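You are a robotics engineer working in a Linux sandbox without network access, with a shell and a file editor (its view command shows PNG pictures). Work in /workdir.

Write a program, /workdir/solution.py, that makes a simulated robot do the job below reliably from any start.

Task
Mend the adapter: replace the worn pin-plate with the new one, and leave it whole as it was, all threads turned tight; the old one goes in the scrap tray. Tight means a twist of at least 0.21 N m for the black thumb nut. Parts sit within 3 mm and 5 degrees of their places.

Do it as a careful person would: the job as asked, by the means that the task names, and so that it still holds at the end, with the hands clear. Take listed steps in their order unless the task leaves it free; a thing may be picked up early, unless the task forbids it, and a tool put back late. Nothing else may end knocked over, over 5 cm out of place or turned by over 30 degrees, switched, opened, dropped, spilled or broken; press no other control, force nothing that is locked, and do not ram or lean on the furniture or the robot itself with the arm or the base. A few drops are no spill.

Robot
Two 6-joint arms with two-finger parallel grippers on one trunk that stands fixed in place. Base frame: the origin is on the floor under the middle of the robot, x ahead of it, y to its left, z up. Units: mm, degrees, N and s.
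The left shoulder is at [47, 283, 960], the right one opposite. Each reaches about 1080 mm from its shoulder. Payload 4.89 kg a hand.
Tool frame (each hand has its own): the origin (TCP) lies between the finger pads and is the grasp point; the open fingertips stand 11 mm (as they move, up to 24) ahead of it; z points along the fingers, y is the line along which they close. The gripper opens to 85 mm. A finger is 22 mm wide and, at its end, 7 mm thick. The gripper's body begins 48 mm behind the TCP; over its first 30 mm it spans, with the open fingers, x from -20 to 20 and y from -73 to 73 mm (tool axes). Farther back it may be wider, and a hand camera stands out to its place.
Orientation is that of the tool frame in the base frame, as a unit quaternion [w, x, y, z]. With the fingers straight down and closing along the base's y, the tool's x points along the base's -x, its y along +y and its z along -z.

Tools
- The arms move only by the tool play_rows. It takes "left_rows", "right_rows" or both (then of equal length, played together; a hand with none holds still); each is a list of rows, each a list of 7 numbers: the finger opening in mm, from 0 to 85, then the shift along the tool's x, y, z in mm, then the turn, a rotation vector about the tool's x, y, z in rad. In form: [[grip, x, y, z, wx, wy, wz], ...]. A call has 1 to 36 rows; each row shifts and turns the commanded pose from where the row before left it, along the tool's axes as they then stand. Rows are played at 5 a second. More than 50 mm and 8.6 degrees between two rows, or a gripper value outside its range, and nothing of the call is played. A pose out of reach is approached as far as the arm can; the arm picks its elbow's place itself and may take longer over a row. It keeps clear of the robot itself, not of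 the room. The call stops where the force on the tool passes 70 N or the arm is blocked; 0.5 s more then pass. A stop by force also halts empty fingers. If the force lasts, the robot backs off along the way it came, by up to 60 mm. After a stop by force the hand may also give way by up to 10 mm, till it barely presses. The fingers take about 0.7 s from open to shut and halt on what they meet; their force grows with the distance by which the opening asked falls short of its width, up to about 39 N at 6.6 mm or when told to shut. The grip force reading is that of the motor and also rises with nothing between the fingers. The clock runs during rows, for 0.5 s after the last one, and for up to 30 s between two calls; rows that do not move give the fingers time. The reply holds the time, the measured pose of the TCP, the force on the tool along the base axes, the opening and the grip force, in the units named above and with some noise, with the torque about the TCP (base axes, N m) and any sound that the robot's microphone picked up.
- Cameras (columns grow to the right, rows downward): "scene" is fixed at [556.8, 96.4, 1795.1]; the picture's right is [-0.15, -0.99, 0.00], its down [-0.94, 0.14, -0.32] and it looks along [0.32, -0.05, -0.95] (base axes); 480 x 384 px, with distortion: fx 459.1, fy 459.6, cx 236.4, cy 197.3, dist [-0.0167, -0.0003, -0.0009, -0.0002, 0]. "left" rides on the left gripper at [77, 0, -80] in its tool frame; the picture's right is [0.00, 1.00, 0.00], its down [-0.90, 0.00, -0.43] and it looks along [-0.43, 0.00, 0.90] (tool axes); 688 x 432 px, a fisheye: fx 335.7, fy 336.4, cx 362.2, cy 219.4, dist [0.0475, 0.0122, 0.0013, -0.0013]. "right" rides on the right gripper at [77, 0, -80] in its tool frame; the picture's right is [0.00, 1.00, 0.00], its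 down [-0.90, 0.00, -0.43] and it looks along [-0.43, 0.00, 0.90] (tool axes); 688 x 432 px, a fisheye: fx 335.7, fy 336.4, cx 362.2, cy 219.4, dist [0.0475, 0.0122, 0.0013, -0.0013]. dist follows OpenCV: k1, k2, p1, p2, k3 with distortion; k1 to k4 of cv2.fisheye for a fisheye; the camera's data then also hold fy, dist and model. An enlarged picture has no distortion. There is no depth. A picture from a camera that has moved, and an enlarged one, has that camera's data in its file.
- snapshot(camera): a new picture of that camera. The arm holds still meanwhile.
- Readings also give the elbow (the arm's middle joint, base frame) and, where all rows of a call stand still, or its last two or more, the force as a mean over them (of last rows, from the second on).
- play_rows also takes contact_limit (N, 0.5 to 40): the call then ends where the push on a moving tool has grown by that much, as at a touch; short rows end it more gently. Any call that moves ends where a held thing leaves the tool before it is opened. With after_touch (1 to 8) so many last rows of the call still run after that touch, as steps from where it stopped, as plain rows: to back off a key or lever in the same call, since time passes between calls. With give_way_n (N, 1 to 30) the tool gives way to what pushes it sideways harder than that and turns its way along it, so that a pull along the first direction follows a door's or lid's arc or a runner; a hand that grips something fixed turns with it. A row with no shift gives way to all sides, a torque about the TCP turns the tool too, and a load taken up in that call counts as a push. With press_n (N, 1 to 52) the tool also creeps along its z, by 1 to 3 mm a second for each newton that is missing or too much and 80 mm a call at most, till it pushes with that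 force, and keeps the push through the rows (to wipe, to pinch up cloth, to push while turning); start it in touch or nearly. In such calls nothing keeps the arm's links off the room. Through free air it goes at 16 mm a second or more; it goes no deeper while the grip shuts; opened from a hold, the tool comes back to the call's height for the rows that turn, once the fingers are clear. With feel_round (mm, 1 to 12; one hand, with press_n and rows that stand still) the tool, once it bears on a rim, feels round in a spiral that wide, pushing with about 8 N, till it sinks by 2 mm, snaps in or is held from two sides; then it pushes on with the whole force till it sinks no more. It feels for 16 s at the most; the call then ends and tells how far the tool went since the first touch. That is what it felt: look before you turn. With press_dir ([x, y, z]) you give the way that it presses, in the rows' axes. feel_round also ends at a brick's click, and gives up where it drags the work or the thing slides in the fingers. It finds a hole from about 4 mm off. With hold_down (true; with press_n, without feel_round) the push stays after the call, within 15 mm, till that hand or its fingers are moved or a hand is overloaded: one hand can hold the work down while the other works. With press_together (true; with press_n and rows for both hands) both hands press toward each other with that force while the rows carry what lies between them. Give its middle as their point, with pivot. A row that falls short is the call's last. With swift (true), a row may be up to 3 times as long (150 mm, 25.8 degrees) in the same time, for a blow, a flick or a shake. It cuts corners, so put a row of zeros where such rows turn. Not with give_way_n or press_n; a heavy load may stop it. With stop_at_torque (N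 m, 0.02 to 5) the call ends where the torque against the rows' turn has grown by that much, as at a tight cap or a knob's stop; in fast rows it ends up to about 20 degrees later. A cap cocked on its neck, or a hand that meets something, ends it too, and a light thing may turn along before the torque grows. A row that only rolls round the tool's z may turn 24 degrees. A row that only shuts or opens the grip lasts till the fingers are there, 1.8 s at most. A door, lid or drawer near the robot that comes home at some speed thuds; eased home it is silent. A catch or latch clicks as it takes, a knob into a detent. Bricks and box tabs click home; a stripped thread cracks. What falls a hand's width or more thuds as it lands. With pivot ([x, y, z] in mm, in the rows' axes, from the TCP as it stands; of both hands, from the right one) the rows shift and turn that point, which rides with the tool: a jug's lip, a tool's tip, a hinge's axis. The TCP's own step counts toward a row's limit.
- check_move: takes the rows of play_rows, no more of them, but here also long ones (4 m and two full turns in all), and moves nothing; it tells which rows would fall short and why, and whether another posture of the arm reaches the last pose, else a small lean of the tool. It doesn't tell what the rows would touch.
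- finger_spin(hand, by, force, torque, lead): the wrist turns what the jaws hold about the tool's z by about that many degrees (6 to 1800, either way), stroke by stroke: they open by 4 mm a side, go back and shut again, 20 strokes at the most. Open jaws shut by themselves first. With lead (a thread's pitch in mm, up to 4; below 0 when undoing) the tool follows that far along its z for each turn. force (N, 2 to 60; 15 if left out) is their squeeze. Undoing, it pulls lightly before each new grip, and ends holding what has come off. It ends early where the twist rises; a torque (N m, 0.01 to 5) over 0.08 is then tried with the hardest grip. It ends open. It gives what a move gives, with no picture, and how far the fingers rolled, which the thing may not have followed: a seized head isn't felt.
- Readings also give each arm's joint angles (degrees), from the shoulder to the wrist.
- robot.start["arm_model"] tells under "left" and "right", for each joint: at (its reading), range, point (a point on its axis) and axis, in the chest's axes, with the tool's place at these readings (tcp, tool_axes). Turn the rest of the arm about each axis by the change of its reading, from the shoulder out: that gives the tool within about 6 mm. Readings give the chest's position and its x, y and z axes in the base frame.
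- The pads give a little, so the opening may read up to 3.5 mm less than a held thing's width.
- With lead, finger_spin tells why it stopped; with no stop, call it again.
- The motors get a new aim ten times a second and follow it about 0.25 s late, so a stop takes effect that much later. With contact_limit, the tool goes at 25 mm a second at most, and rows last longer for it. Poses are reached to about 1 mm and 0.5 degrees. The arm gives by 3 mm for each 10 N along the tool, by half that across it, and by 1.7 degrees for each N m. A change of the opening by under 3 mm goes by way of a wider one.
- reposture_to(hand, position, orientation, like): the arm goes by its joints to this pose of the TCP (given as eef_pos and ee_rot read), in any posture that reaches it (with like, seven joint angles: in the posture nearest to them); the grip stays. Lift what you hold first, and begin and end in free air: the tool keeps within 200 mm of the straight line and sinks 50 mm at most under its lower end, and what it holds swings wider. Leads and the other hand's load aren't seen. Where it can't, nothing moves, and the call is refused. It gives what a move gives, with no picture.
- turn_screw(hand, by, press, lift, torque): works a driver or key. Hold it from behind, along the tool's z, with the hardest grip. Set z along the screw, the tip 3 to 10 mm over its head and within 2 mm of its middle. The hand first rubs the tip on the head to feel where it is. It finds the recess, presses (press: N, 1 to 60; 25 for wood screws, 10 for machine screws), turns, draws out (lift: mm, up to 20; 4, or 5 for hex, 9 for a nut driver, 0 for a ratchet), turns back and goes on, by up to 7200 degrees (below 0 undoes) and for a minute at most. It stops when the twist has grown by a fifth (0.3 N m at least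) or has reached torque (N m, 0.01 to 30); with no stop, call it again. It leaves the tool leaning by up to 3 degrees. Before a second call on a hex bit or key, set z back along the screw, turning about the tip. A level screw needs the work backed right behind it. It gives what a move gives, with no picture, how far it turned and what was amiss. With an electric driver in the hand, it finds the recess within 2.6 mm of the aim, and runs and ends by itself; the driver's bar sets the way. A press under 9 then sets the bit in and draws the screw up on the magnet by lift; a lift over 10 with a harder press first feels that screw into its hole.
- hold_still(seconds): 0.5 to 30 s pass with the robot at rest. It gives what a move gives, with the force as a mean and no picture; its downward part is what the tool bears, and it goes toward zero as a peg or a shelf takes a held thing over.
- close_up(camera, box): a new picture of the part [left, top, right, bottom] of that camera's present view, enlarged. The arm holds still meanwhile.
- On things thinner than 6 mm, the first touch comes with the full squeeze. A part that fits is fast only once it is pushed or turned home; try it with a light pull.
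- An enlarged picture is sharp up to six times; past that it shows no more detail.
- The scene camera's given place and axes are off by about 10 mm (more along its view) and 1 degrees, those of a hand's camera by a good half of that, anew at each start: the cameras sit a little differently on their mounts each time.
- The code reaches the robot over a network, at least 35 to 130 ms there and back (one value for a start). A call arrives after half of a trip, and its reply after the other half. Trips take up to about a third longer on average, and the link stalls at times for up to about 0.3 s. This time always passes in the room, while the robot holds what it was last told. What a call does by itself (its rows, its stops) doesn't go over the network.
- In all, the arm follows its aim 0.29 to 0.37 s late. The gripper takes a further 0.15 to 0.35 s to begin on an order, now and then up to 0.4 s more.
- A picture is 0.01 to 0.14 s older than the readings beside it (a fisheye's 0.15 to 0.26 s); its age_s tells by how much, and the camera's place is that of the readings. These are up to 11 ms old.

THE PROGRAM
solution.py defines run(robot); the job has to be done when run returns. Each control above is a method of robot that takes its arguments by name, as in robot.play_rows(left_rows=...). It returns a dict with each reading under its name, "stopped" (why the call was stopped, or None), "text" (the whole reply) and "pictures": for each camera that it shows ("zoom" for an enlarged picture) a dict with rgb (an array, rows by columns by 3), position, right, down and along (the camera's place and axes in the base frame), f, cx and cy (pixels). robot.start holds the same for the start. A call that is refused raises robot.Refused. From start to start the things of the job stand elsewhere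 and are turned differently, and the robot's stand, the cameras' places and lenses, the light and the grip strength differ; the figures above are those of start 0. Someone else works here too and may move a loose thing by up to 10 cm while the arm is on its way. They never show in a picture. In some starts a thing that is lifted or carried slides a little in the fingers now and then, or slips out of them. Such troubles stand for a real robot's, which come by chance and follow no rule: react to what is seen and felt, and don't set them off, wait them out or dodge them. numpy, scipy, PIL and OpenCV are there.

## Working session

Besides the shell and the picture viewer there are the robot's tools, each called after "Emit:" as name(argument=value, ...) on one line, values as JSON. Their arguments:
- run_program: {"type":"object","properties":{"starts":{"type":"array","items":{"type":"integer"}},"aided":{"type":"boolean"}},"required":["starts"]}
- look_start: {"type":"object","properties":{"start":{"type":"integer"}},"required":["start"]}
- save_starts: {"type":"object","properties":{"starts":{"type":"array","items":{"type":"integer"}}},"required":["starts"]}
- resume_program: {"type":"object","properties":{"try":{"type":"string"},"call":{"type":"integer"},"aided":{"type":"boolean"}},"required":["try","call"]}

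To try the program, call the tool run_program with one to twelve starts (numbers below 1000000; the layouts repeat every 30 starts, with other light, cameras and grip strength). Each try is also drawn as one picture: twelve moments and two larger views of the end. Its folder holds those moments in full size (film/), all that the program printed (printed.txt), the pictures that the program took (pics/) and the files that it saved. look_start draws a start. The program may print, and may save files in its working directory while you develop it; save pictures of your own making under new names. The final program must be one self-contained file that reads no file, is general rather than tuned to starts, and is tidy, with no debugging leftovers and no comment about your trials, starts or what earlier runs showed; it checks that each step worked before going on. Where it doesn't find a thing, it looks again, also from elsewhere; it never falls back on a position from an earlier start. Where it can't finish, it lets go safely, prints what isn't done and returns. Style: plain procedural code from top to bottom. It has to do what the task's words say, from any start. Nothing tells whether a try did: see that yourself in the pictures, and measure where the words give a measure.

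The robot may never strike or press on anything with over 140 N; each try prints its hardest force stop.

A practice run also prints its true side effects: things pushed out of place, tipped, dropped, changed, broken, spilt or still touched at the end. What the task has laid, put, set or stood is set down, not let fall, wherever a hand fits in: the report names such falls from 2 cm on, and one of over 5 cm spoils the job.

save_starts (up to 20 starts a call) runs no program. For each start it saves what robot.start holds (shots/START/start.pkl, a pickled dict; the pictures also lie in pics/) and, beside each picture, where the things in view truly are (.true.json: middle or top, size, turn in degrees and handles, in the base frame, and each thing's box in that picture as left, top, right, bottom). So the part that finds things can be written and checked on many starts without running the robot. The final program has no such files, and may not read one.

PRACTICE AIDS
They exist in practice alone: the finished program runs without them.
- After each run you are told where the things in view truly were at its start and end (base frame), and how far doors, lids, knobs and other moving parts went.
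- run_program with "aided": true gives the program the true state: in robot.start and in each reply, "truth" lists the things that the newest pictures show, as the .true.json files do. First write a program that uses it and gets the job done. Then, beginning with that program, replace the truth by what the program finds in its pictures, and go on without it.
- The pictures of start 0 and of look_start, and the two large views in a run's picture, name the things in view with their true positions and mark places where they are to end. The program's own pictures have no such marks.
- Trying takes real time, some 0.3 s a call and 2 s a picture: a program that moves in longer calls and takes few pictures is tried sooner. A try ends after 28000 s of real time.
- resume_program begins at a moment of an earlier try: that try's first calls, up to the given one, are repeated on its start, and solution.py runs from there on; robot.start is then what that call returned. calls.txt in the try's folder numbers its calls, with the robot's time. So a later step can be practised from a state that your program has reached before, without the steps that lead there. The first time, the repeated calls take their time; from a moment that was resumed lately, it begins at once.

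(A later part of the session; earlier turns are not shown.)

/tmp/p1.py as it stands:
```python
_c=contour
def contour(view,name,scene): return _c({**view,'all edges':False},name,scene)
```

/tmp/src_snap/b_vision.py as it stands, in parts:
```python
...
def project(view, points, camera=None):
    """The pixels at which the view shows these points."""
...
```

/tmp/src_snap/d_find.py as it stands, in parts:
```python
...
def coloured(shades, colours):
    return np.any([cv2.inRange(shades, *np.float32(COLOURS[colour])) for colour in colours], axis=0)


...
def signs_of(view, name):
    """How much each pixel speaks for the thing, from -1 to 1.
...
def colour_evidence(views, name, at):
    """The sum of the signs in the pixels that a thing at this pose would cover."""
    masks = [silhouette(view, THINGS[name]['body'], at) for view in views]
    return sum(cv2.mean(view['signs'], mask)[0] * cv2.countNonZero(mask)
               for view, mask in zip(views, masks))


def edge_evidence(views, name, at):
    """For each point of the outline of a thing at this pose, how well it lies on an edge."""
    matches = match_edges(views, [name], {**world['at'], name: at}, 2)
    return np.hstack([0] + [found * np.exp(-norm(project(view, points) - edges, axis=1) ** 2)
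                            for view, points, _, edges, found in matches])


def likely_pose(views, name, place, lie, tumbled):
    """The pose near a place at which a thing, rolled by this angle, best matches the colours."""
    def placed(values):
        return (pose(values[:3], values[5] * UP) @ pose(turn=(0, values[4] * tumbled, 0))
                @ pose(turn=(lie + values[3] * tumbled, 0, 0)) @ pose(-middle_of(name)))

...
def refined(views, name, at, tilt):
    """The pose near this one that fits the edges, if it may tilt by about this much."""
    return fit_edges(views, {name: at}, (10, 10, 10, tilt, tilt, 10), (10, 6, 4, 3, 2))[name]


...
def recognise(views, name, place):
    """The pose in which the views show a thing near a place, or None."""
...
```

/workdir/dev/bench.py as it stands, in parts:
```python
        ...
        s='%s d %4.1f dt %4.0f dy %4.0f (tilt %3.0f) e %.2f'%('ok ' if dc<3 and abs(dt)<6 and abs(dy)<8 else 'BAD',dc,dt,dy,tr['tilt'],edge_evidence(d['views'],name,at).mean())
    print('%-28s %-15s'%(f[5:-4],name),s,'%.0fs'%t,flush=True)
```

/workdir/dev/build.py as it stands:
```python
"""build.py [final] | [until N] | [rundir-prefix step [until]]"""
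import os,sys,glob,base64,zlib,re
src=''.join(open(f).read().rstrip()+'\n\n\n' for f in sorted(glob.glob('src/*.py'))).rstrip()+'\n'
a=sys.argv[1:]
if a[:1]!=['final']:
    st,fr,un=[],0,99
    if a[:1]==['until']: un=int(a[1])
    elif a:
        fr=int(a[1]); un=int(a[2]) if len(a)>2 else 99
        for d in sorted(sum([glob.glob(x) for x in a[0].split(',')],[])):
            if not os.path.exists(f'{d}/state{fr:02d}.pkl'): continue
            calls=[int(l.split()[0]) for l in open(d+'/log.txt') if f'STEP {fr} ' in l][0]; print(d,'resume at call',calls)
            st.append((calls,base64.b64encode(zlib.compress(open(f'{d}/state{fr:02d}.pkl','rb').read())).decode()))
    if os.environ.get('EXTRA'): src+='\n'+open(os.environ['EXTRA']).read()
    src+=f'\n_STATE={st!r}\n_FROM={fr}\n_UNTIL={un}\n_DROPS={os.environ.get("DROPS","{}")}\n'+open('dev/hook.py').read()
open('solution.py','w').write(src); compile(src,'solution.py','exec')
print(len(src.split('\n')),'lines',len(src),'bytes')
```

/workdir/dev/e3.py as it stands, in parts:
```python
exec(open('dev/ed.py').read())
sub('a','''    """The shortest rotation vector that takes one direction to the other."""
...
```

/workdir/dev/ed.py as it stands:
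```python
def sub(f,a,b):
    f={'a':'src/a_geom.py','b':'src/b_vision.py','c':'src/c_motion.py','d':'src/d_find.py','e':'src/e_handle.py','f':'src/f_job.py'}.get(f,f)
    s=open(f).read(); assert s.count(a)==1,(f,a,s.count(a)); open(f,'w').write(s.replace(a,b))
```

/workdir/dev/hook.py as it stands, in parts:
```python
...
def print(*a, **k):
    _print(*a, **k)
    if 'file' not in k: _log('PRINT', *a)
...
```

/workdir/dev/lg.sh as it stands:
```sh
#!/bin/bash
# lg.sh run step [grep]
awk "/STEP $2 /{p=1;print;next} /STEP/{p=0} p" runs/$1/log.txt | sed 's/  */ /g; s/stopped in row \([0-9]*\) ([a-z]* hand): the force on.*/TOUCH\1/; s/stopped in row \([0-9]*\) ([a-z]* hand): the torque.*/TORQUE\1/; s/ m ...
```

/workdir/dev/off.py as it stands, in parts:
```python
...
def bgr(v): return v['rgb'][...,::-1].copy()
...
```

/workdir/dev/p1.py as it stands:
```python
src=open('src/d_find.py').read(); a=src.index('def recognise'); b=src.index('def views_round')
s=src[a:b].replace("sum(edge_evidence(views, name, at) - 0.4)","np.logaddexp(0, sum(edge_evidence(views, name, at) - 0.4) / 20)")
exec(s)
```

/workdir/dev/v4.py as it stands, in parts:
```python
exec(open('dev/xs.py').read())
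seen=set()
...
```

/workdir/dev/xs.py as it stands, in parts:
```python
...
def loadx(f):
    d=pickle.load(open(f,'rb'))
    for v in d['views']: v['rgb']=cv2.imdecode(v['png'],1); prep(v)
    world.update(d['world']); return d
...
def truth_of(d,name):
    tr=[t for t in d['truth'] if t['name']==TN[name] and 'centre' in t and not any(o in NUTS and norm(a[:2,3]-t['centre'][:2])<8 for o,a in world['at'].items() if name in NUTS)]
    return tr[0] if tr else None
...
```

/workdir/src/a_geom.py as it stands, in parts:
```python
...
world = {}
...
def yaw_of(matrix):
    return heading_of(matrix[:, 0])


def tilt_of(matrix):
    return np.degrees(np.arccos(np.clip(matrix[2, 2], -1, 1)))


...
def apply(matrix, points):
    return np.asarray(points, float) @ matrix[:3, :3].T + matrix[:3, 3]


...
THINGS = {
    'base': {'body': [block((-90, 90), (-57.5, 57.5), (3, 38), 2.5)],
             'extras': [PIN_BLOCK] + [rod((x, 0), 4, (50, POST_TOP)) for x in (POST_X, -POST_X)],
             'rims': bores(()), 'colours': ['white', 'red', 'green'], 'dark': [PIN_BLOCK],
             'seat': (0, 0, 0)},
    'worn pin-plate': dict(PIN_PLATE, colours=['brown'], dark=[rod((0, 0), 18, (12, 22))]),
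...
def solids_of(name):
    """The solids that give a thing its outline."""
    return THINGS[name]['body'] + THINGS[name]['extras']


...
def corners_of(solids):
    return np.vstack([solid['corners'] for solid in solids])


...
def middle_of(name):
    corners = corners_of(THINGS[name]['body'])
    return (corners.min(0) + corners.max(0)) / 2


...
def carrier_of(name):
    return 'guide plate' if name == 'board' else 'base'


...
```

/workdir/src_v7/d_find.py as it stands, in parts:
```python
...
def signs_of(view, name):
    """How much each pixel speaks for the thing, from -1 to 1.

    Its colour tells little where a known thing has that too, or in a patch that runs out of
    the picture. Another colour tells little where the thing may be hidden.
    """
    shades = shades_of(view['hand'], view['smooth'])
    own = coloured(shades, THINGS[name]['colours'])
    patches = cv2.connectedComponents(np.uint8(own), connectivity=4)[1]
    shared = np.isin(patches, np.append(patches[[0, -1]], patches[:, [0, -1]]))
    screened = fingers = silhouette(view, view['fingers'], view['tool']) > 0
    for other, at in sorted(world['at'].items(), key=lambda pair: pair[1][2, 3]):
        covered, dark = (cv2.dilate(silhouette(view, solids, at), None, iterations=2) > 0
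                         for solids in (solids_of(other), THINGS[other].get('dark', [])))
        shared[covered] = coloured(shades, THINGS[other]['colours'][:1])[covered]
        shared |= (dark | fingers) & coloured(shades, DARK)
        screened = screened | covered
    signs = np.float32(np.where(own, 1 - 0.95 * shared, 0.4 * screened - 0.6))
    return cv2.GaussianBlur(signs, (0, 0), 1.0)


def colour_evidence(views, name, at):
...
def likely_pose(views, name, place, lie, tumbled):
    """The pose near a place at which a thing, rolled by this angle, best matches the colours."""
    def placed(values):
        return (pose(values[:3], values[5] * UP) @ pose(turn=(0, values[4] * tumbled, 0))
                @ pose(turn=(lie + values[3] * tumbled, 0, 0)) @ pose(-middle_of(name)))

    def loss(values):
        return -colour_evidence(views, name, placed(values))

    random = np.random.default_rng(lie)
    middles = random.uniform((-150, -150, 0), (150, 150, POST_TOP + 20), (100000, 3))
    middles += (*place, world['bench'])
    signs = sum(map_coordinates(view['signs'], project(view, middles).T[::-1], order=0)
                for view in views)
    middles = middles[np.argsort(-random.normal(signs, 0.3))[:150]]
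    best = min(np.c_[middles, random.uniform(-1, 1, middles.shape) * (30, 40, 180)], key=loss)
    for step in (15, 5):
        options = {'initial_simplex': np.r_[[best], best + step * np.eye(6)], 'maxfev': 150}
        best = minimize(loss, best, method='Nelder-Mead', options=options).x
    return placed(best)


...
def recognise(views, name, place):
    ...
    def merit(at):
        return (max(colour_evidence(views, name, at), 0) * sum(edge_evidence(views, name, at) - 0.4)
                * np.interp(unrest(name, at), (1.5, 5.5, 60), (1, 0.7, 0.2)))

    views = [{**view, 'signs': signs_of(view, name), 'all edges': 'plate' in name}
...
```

```bash
cd /workdir; grep -E "EXAMINE|PRINT|END" runs/041_start86/log.txt | cut -c1-200; pgrep -f bench.py; cat dev/b_p1_?.txt | wc -l; grep -h BAD dev/b_p1_?.txt; echo; wc -l dev/b_stab.txt; grep BAD dev/b_stab.txt; ls -la --time-style=full-iso dev/b_p1_0.txt runs/041_start86/log.txt solution.py
```

```text
 263  560.2 EXAMINE 007 guide plate [800.  30.] False ([807.0, 33.0, 767.0], -89.0, 51) 12s
 279  600.9 EXAMINE 014 guide plate [815.  30.] False ([807.0, 33.0, 767.0], -89.0, 51) 12s
 295  636.8 EXAMINE 021 guide plate [1095.  -60.] False ([807.0, 33.0, 767.0], -89.0, 51) 5s
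 309  665.9 EXAMINE 028 guide plate [1102.5  270. ] False ([807.0, 33.0, 767.0], -89.0, 51) 11s
 311  685.8 PRINT Stopped: the guide plate is nowhere to be seen. Not done: fit the guide plate; fit the board; fit the bridge; fit the second nut; fit the first nut; pass the worn pin-plate to the ot
 311  685.8 END wall 1143
107
018_start10/x015             guide plate     BAD d  9.6 dt  -95 dy    0 (tilt 137) e 0.73 9s
019_start19/x006             worn pin-plate  BAD d 10.2 dt -180 dy    0 (tilt 180) e 0.80 12s
018_start10/x016             board           BAD None 7s
018_start26/x015             guide plate     BAD d  9.0 dt -158 dy    0 (tilt 169) e 0.84 11s
019_start19/x003             worn pin-plate  BAD d 10.2 dt -176 dy    0 (tilt 176) e 0.61 11s
019_start19/x035             worn pin-plate  BAD d 10.1 dt -180 dy    0 (tilt 180) e 0.78 11s

20 dev/b_stab.txt
018_start10/x015             guide plate     BAD d  9.6 dt  -95 dy    0 (tilt 137) e 0.73 10s
018_start26/x015             guide plate     BAD d  9.2 dt -158 dy    0 (tilt 169) e 0.85 10s
018_start8/x029              guide plate     BAD d  0.9 dt    0 dy  180 (tilt   7) e 0.67 10s
-rw-r--r-- 1 agent agent  4922 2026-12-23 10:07:28.388120805 +0000 dev/b_p1_0.txt
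-rw-r--r-- 1 agent agent  8020 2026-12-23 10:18:24.551302695 +0000 runs/041_start86/log.txt
-rw-r--r-- 1 agent agent 89318 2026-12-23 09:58:46.003951312 +0000 solution.py
```

```bash
cd /workdir && cat > dev/y1.py <<'EOF'
exec(open('dev/xs.py').read())
if os.environ.get('PATCH'): exec(open(os.environ['PATCH']).read())
f=['runs/041_start86/x007.pkl','runs/041_start86/x014.pkl'][int(sys.argv[1])]
d=loadx(f); name=d['name']
views=[{**v,'signs':signs_of(v,name),'all edges':True} for v in d['views']]
for lie,tumbled in product((0,90,180,270),(False,True)):
    r=likely_pose(views,name,d['place'],lie,tumbled); a=refined(views,name,r,10*tumbled)
    print(lie,tumbled,apply(r,middle_of(name)),'%.0f %.0f c %.0f'%(tilt_of(r),yaw_of(r),colour_evidence(views,name,r)),'->',apply(a,middle_of(name)),'%.0f c %.0f e %.2f'%(tilt_of(a),colour_evidence(views,name,a),edge_evidence(views,name,a).mean()))
for dp in ((0,0),(7,3),(-9,5)):
    at=recognise(d['views'],name,d['place']+dp); print(at if at is None else (apply(at,middle_of(name)),tilt_of(at)))
EOF
export OMP_NUM_THREADS=1; time (PATCH=dev/p1.py python dev/y1.py 0 > /tmp/a.txt & PATCH=dev/p1.py python dev/y1.py 1 > /tmp/b.txt; wait); cat /tmp/a.txt /tmp/b.txt
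```

```text
0 False [808.59  32.14 765.74] 0 92 c 21743 -> [807.44  32.68 761.9 ] 0 c 20820 e 0.29
0 True [687.31  48.38 707.82] 59 -78 c 12116 -> [687.01  49.01 711.63] 60 c 11995 e 0.20
90 False [665.3   59.54 745.92] 90 130 c 5258 -> [665.93  60.19 739.59] 90 c 5140 e 0.18
90 True [690.41  27.25 722.99] 81 -75 c 12161 -> [691.01  28.56 726.07] 84 c 12096 e 0.22
180 False [639.78  31.55 752.9 ] 180 6 c 11058 -> [639.6   35.71 749.88] 180 c 10316 e 0.25
180 True [700.6   24.33 717.4 ] 119 -44 c 11831 -> [699.37  24.45 711.85] 117 c 11647 e 0.20
270 False [666.38  59.22 744.03] 90 129 c 5266 -> [667.    59.43 737.11] 90 c 5046 e 0.17
270 True [701.51  46.25 715.49] 60 -137 c 11938 -> [700.25  44.26 709.68] 60 c 11684 e 0.17
None
None
None
0 False [640.12  32.23 753.33] 0 -175 c 13034 -> [639.54  35.52 749.47] 0 c 12272 e 0.30
0 True [698.39  21.42 715.95] 60 -61 c 11960 -> [698.96  22.   715.36] 60 c 11883 e 0.17
90 False [797.3   32.3  765.67] 90 93 c 17947 -> [792.93  31.86 771.42] 90 c 17390 e 0.35
90 True [692.09  54.79 715.99] 125 -94 c 11825 -> [690.31  61.15 717.33] 131 c 11067 e 0.19
180 False [639.96  31.77 755.31] 180 -175 c 13023 -> [639.54  35.54 749.45] 180 c 12242 e 0.30
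180 True [691.15  53.14 713.6 ] 125 88 c 11839 -> [688.74  59.05 718.08] 134 c 10802 e 0.20
270 False [657.73  58.23 749.83] 90 -41 c 6848 -> [659.19  60.12 744.28] 90 c 6633 e 0.13
270 True [642.07  31.19 738.79] 162 5 c 13081 -> [639.72  35.77 745.58] 176 c 12179 e 0.33
None
None
None
real	0m43.348s
user	1m24.563s
sys	0m0.775s
```

```bash
cd /workdir && cat > dev/e4.py <<'EOF'
exec(open('dev/ed.py').read())
sub('d','''        return (max(colour_evidence(views, name, at), 0) * sum(edge_evidence(views, name, at) - 0.4)
                * np.interp''','''        return (max(colour_evidence(views, name, at), 0)
                * np.logaddexp(0, sum(edge_evidence(views, name, at) - 0.4) / 20)
                * np.interp''')
sub('d','''        return -colour_evidence(views, name, placed(values))
''','''        at = placed(values)
        sunk = world['bench'] - apply(at, corners_of(solids_of(name)))[:, 2].min()
        return 100 * max(sunk, 0) - colour_evidence(views, name, at)
''')
sub('d',"* (30, 40, 180)]","* (45, 40, 180)]")
sub('d','''    signs = np.float32(np.where(own, 1 - 0.95 * shared, 0.4 * screened - 0.6))
''','''    signs = np.float32(np.where(own, 1 - 0.95 * shared, 0.4 * screened - 0.6))
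    if name == carrier_of('board'):
        signs[coloured(shades, THINGS['board']['colours'])] = 0.3
''')
sub('d','''    the picture. Another colour tells little where the thing may be hidden.
''','''    the picture. Another colour tells little where the thing may be hidden. The board tells
    little of its plate, as it may have come off.
''')
EOF
python dev/e4.py; export OMP_NUM_THREADS=1; time (python dev/y1.py 0 > /tmp/a.txt & python dev/y1.py 1 > /tmp/b.txt; wait); cat /tmp/a.txt /tmp/b.txt
```

```text
0 False [808.38  32.26 766.31] 0 -89 c 21743 -> [806.63  32.53 766.74] 0 c 21270 e 0.25
0 True [808.19  33.24 764.87] 50 90 c 22612 -> [807.5   32.52 765.35] 51 c 22530 e 0.75
90 False [796.34  32.71 767.63] 90 -88 c 17575 -> [794.38  32.01 767.08] 90 c 16869 e 0.29
90 True [810.15  32.76 762.98] 37 -90 c 22483 -> [807.52  32.52 765.34] 51 c 22525 e 0.69
180 False [808.35  32.41 766.47] 180 91 c 21743 -> [807.88  32.67 762.49] 180 c 21080 e 0.27
180 True [810.54  32.43 762.18] 157 -91 c 22191 -> [807.52  32.53 765.32] 130 c 22519 e 0.69
270 False [795.48  32.41 770.36] 90 -87 c 17569 -> [794.32  32.06 767.2 ] 90 c 16874 e 0.29
270 True [807.96  33.02 765.51] 132 -89 c 22622 -> [807.5   32.51 765.36] 129 c 22526 e 0.69
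(array([807.49,  32.54, 765.36]), np.float64(51.200985549223034))
(array([807.49,  32.52, 765.37]), np.float64(51.0233781877997))
(array([807.49,  32.54, 765.37]), np.float64(51.110668517573636))
0 False [810.09  32.46 764.51] 0 -89 c 22998 -> [807.39  32.54 763.97] 0 c 22177 e 0.29
0 True [810.2   32.61 763.69] 24 90 c 23431 -> [807.94  32.47 764.52] 51 c 23756 e 0.80
90 False [795.69  32.27 768.75] 90 92 c 17940 -> [792.85  31.9  771.55] 90 c 17377 e 0.34
90 True [808.79  33.03 764.49] 130 90 c 23848 -> [807.92  32.46 764.58] 129 c 23762 e 0.80
180 False [810.04  32.2  764.48] 180 91 c 23000 -> [808.28  32.55 761.4 ] 180 c 22103 e 0.32
180 True [810.32  31.64 763.47] 144 91 c 23618 -> [807.93  32.46 764.55] 129 c 23759 e 0.80
270 False [796.18  31.77 767.68] 90 92 c 17944 -> [792.9   31.86 771.47] 90 c 17378 e 0.35
270 True [808.49  32.76 764.77] 49 91 c 23850 -> [807.91  32.46 764.59] 51 c 23762 e 0.80
(array([807.91,  32.46, 764.61]), np.float64(50.957223761737545))
(array([807.9 ,  32.46, 764.62]), np.float64(50.883949525934376))
(array([807.92,  32.43, 764.59]), np.float64(50.92881785592175))
real	0m45.426s
user	1m29.127s
sys	0m0.643s
```

```bash
cd /workdir && cat > dev/y2.py <<'EOF'
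exec(open('dev/xs.py').read())
rows=[]
L=['018_start10/x015','018_start26/x015','019_start19/x006','019_start19/x003','041_start86/x007']
for l in open('dev/b_p1_0.txt').readlines()+open('dev/b_p1_1.txt').readlines():
    if 'new pin' in l and len(L)<7: L.append(l.split()[0])
for c in L:
    d=loadx('runs/'+c+'.pkl'); tr=truth_of(d,d['name']); ims=[]
    for v in d['views']:
        x,y=project(v,np.array([tr['centre']]))[0]; ims.append(cv2.resize(cv2.getRectSubPix(bgr(v),(240,150),(x,y)),None,fx=1.7,fy=1.7,interpolation=cv2.INTER_CUBIC))
    ims+=[ims[0]*0]*(4-len(ims)); rows.append(np.hstack(ims[:4]))
cv2.imwrite('dev/t.png',np.vstack(rows)); print(L)
EOF
python dev/y2.py; sed -i "s/^    print('%-28s/    pickle.dump((f,at),open('dev\/res\/'+f[4:-4].replace('\/','_')+'.pkl','wb'))\n&/" dev/bench.py; mkdir -p dev/res; python dev/build.py runs/039_start86 8 9; (export OMP_NUM_THREADS=1; nohup python dev/bench.py 0 p1 > dev/b_p2_0.txt 2>&1 &
 nohup python dev/bench.py 1 p1 > dev/b_p2_1.txt 2>&1 & )
```

```text
['018_start10/x015', '018_start26/x015', '019_start19/x006', '019_start19/x003', '041_start86/x007', '015_start19/x029', '016_start6/x021']
runs/039_start86 resume at call 251
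1733 lines 89643 bytes
```

View /workdir/dev/t.png

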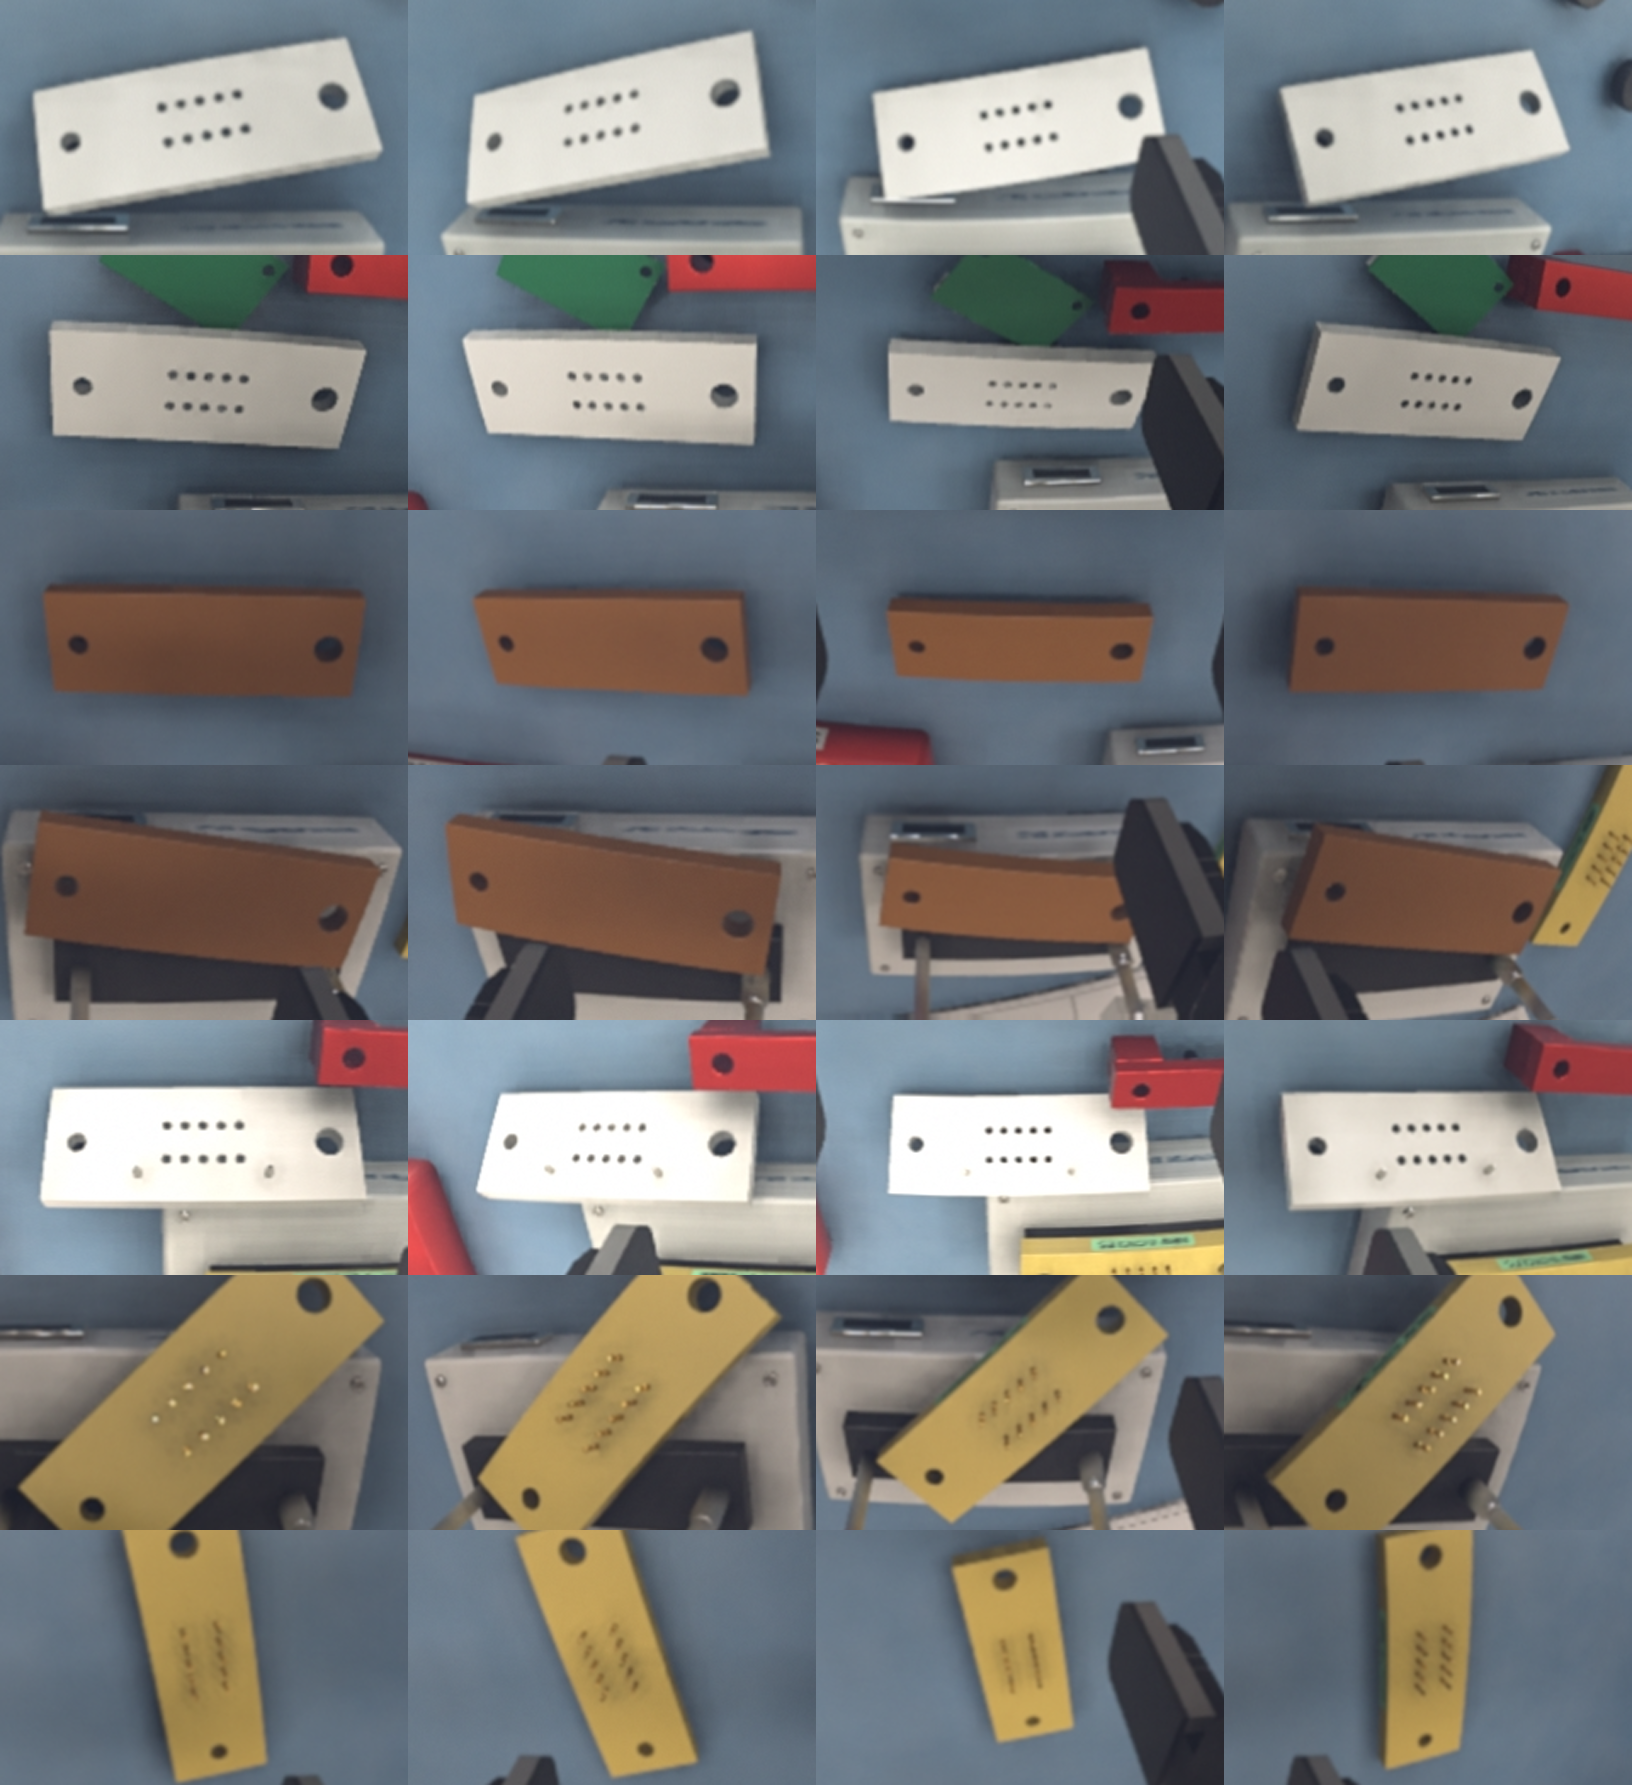

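Emit:
resume_program(try="039_start86", call=251, aided=true)

```text
start 86: the program ran to its end; ended at 1042 s after 202 calls; force stops 0; side effects: none; picture: runs/042_start86/film.png
truly, at the start (base frame, mm): pin-plate middle [853.0, 435.0, 751.0], turned -12.0 degrees; white guide plate middle [885.0, 105.0, 811.0], turned -90.0 degrees; green reference board middle [885.0, 105.0, 819.0], turned -90.0 degrees; red hold-down bridge middle [885.0, 105.0, 828.0], turned -90.0 degrees; black thumb nut middle [885.0, 161.0, 852.0], turned -90.0 degrees; black thumb nut middle [885.0, 49.0, 852.0], turned -90.0 degrees; worn pin-plate middle [885.0, 105.0, 801.0], turned -90.0 degrees; scrap tray top [895.0, -205.0, 744.0], turned -90.0 degrees; white weighing cup middle [410.0, 710.0, 930.0], turned 0.0 degrees; scrap tray middle [895.0, -205.0, 757.0], turned -90.0 degrees
truly, at the end (base frame, mm): pin-plate middle [885.0, 105.0, 801.0], turned -90.0 degrees; white guide plate middle [800.0, 93.0, 762.0], turned -90.0 degrees; green reference board middle [853.0, 344.0, 747.0], turned 90.0 degrees; red hold-down bridge middle [765.0, 150.0, 756.0], turned -91.0 degrees; black thumb nut middle [854.0, 286.0, 748.0], turned -162.0 degrees; black thumb nut middle [776.0, 284.0, 748.0], turned -154.0 degrees; worn pin-plate middle [710.0, 395.0, 751.0], turned -90.0 degrees; scrap tray top [895.0, -205.0, 744.0], turned -90.0 degrees
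Trying again: the fingers cannot get at the guide plate.
Trying again: the fingers cannot get at the guide plate.
Trying again: the fingers cannot get at the guide plate.
Trying again: the fingers cannot get at the guide plate.
Trying again: the fingers cannot get at the guide plate.
Trying again: the fingers cannot get at the guide plate.
Trying again: the fingers cannot get at the guide plate.
Trying again: the fingers cannot get at the guide plate.
Trying again: the fingers cannot get at the guide plate.
Trying again: the fingers cannot get at the guide plate.
Trying again: the fingers cannot get at the guide plate.
Trying again: the fingers cannot get at the guide plate.
Trying again: the fingers cannot get at the guide plate.
Stopped: the guide plate could not be put in place. Not done: fit the guide plate; fit the board; fit the bridge; fit the second nut; fit the first nut; pass the worn pin-plate to the other hand; check the adapter; put the worn pin-plate in the scrap tray
```

```bash
cd /workdir; bash dev/lg.sh 042_start86 8 | grep -v "views_round\|FIT.*adopt\|check:" | head -60; grep END runs/042_start86/log.txt; cat dev/b_p2_?.txt | wc -l; grep -h BAD dev/b_p2_?.txt
```

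```text
 251 543.6 STEP 8 bring left guide plate wall 2
 263 560.3 EXAMINE 007 guide plate [800. 30.] True [807.61 32.55 764.84] yaw 91 tilt 51 e 0.77 ([807.0 33.0 767.0] -89.0 51) 14s
 275 590.5 EXAMINE 020 board [800. 30.] True [688.83 34.34 753.29] yaw 96 tilt 180 e 0.75 ([691.0 34.0 747.0] -84.0 180) 12s
 277 611.8 travel hover l 29 [685.2 65.4 789.0] [276.2 -59.5 -6.1] q 104.0 F [-0.2 -0.2 0.2] Mz 0.03 w 55.0
 279 613.3 align l 3 [687.4 64.7 794.4] [275.9 -59.9 -6.3] q 104.2 F [-0.4 -0.2 0.6] Mz 0.02 w 55.0
 280 616.6 reach_round l 13 [687.6 64.4 764.2] [276.5 -59.5 -6.7] q 105.2 F [0.1 0.7 -0.9] Mz 0.02 w 55.0
 281 619.1 set_grip close_on l 3 [687.6 64.5 764.0] [276.5 -59.4 -6.6] q 105.2 F [0.0 0.2 -0.7] Mz -0.03 w 44.3
 282 620.8 lower l 5 [687.7 64.5 771.5] [276.5 -59.4 -6.6] q 105.1 F [-0.4 -0.1 -0.7] Mz 0.02 w 44.3
 283 631.6 travel park l 36 [836.6 317.6 928.6] [270.7 39.8 -0.9] q 101.8 F [0.1 0.2 -0.4] Mz 0.03 w 44.3
 284 634.8 travel park l 12 [853.0 347.0 838.0] [270.2 50.8 -0.2] q 104.2 F [0.2 0.4 0.0] Mz 0.0 w 44.3
 285 634.8 FIT 028 measure_held board 0.93 1 [852.86 366.94 812.44 -69.3 0.06 -89.75] d [-0.19 0.17 -0.25 -0.17 0.09 0.1 ] ([853.0 374.0 816.0] 91.0 69)
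 287 636.4 set_down l 3 [852.1 346.1 838.0] [270.2 50.8 -0.2] q 104.3 F [0.5 0.4 -0.5] Mz 0.0 w 44.3
 288 639.1 lower l 10 [852.6 346.9 806.7] [270.4 51.1 -0.3] q 104.4 F [0.6 0.6 0.3] Mz -0.02 w 44.3
 289 642.6 lower l 23 [852.7 346.8 796.3] [270.4 51.2 -0.3] q 104.4 F [-0.4 0.4 0.4] Mz -0.08 w 44.3 TOUCH15
 290 644.2 set_grip release l 3 [852.7 346.8 796.3] [270.4 51.2 -0.3] q 104.4 F [0.6 0.4 0.4] Mz 0.01 w 55.3
 291 645.9 release l 5 [852.7 346.8 821.0] [270.4 51.2 -0.4] q 104.4 F [0.0 -0.3 0.4] Mz -0.01 w 55.3
 303 663.3 EXAMINE 035 board [852.5 366.75] True [850.84 343.17 741.3 ] yaw -91 tilt 0 e 0.79 ([853.0 344.0 747.0] 90.0 0) 10s
 304 681.8 travel push_free l 24 [795.8 -52.8 793.8] [ 91. 0.7 -29.9] q -64.5 F [-0.1 -0.6 0.4] Mz 0.04 w 0.1
 305 684.7 push_free l 11 [796.4 -53.3 766.5] [ 90.8 0.4 -30.3] q -64.8 F [0.3 0.0 -0.5] Mz 0.02 w 0.1
 306 692.5 push_free l 35 [796.1 12.1 766.3] [ 90.8 0.4 -30.3] q -69.0 F [0.2 0.0 0.2] Mz 0.02 w 0.1
 307 694.2 push_free l 5 [796.0 12.0 791.0] [ 90.8 0.4 -30.3] q -69.0 F [-0.2 0.3 0.2] Mz -0.01 w 0.1
 307 694.2 PRINT Trying again: the fingers cannot get at the guide plate.
 319 711.0 EXAMINE 050 guide plate [811.51 32.61] True [800.09 92.82 759.74] yaw 90 tilt 32 e 0.78 ([800.0 93.0 762.0] -90.0 33) 13s
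 319 711.0 PRINT Trying again: the fingers cannot get at the guide plate.
 331 741.8 EXAMINE 065 guide plate [802.73 92.81] True [799.97 92.86 760.02] yaw 90 tilt 33 e 0.75 ([800.0 93.0 762.0] -90.0 33) 11s
 331 741.8 PRINT Trying again: the fingers cannot get at the guide plate.
 343 768.8 EXAMINE 080 guide plate [802.72 92.83] True [800.05 92.83 759.98] yaw 90 tilt 33 e 0.77 ([800.0 93.0 762.0] -90.0 33) 10s
 343 768.8 PRINT Trying again: the fingers cannot get at the guide plate.
 355 795.5 EXAMINE 095 guide plate [802.79 92.81] True [800.24 92.9 759.61] yaw 90 tilt 33 e 0.75 ([800.0 93.0 762.0] -90.0 33) 10s
 355 795.5 PRINT Trying again: the fingers cannot get at the guide plate.
 367 822.0 EXAMINE 110 guide plate [802.98 92.87] True [800.15 92.75 759.83] yaw 90 tilt 33 e 0.71 ([800.0 93.0 762.0] -90.0 33) 10s
 367 822.0 PRINT Trying again: the fingers cannot get at the guide plate.
 379 848.4 EXAMINE 125 guide plate [802.9 92.74] True [800.1 92.86 759.48] yaw 90 tilt 33 e 0.77 ([800.0 93.0 762.0] -90.0 33) 12s
 379 848.4 PRINT Trying again: the fingers cannot get at the guide plate.
 391 877.7 EXAMINE 140 guide plate [802.84 92.85] True [799.93 92.75 759.96] yaw 90 tilt 33 e 0.76 ([800.0 93.0 762.0] -90.0 33) 11s
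 391 877.7 PRINT Trying again: the fingers cannot get at the guide plate.
 403 905.7 EXAMINE 155 guide plate [802.67 92.73] True [800.01 92.48 759.67] yaw 90 tilt 33 e 0.78 ([800.0 93.0 762.0] -90.0 33) 11s
 403 905.7 PRINT Trying again: the fingers cannot get at the guide plate.
 415 933.4 EXAMINE 170 guide plate [802.75 92.48] True [800.13 92.94 759.48] yaw 90 tilt 33 e 0.77 ([800.0 93.0 762.0] -90.0 33) 11s
 415 933.4 PRINT Trying again: the fingers cannot get at the guide plate.
 427 961.2 EXAMINE 185 guide plate [802.87 92.92] True [800.02 92.77 759.79] yaw 90 tilt 33 e 0.75 ([800.0 93.0 762.0] -90.0 33) 13s
 427 961.2 PRINT Trying again: the fingers cannot get at the guide plate.
 439 990.1 EXAMINE 200 guide plate [802.77 92.73] True [800.28 92.84 759.8 ] yaw 90 tilt 33 e 0.74 ([800.0 93.0 762.0] -90.0 33) 12s
 439 990.1 PRINT Trying again: the fingers cannot get at the guide plate.
 451 1019.9 EXAMINE 215 guide plate [803.01 92.83] True [800.17 92.81 759.6 ] yaw 90 tilt 33 e 0.73 ([800.0 93.0 762.0] -90.0 33) 12s
 451 1019.9 PRINT Trying again: the fingers cannot get at the guide plate.
 452 1040.3 travel rest l 22 [600.9 379.9 1081.8] [180. 0. -0.1] q -10.1 F [0.0 0.2 -0.7] Mz -0.01 w 85.0
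 453 1042.5 travel rest r 7 [550.1 -381.0 1079.7] [180. 0. -0.] q -11.3 F [-0.5 0.6 0.4] Mz -0.01 w 84.8
 453 1042.5 PRINT Stopped: the guide plate could not be put in place. Not done: fit the guide plate; fit the board; fit the bridge; fit the second nut; fit the first nut;
 453 1042.5 END wall 737
 453 1042.5 END wall 737
107
018_start10/x015             guide plate     BAD d  9.7 dt  -95 dy    0 (tilt 137) e 0.73 20s
019_start19/x006             worn pin-plate  BAD d 10.2 dt -180 dy    0 (tilt 180) e 0.80 15s
018_start10/x016             board           BAD None 18s
018_start26/x015             guide plate     BAD d  9.0 dt -158 dy    0 (tilt 169) e 0.84 14s
019_start19/x003             worn pin-plate  BAD d 10.2 dt -176 dy    0 (tilt 176) e 0.61 20s
019_start19/x035             worn pin-plate  BAD d 10.0 dt -180 dy    0 (tilt 180) e 0.78 12s
```

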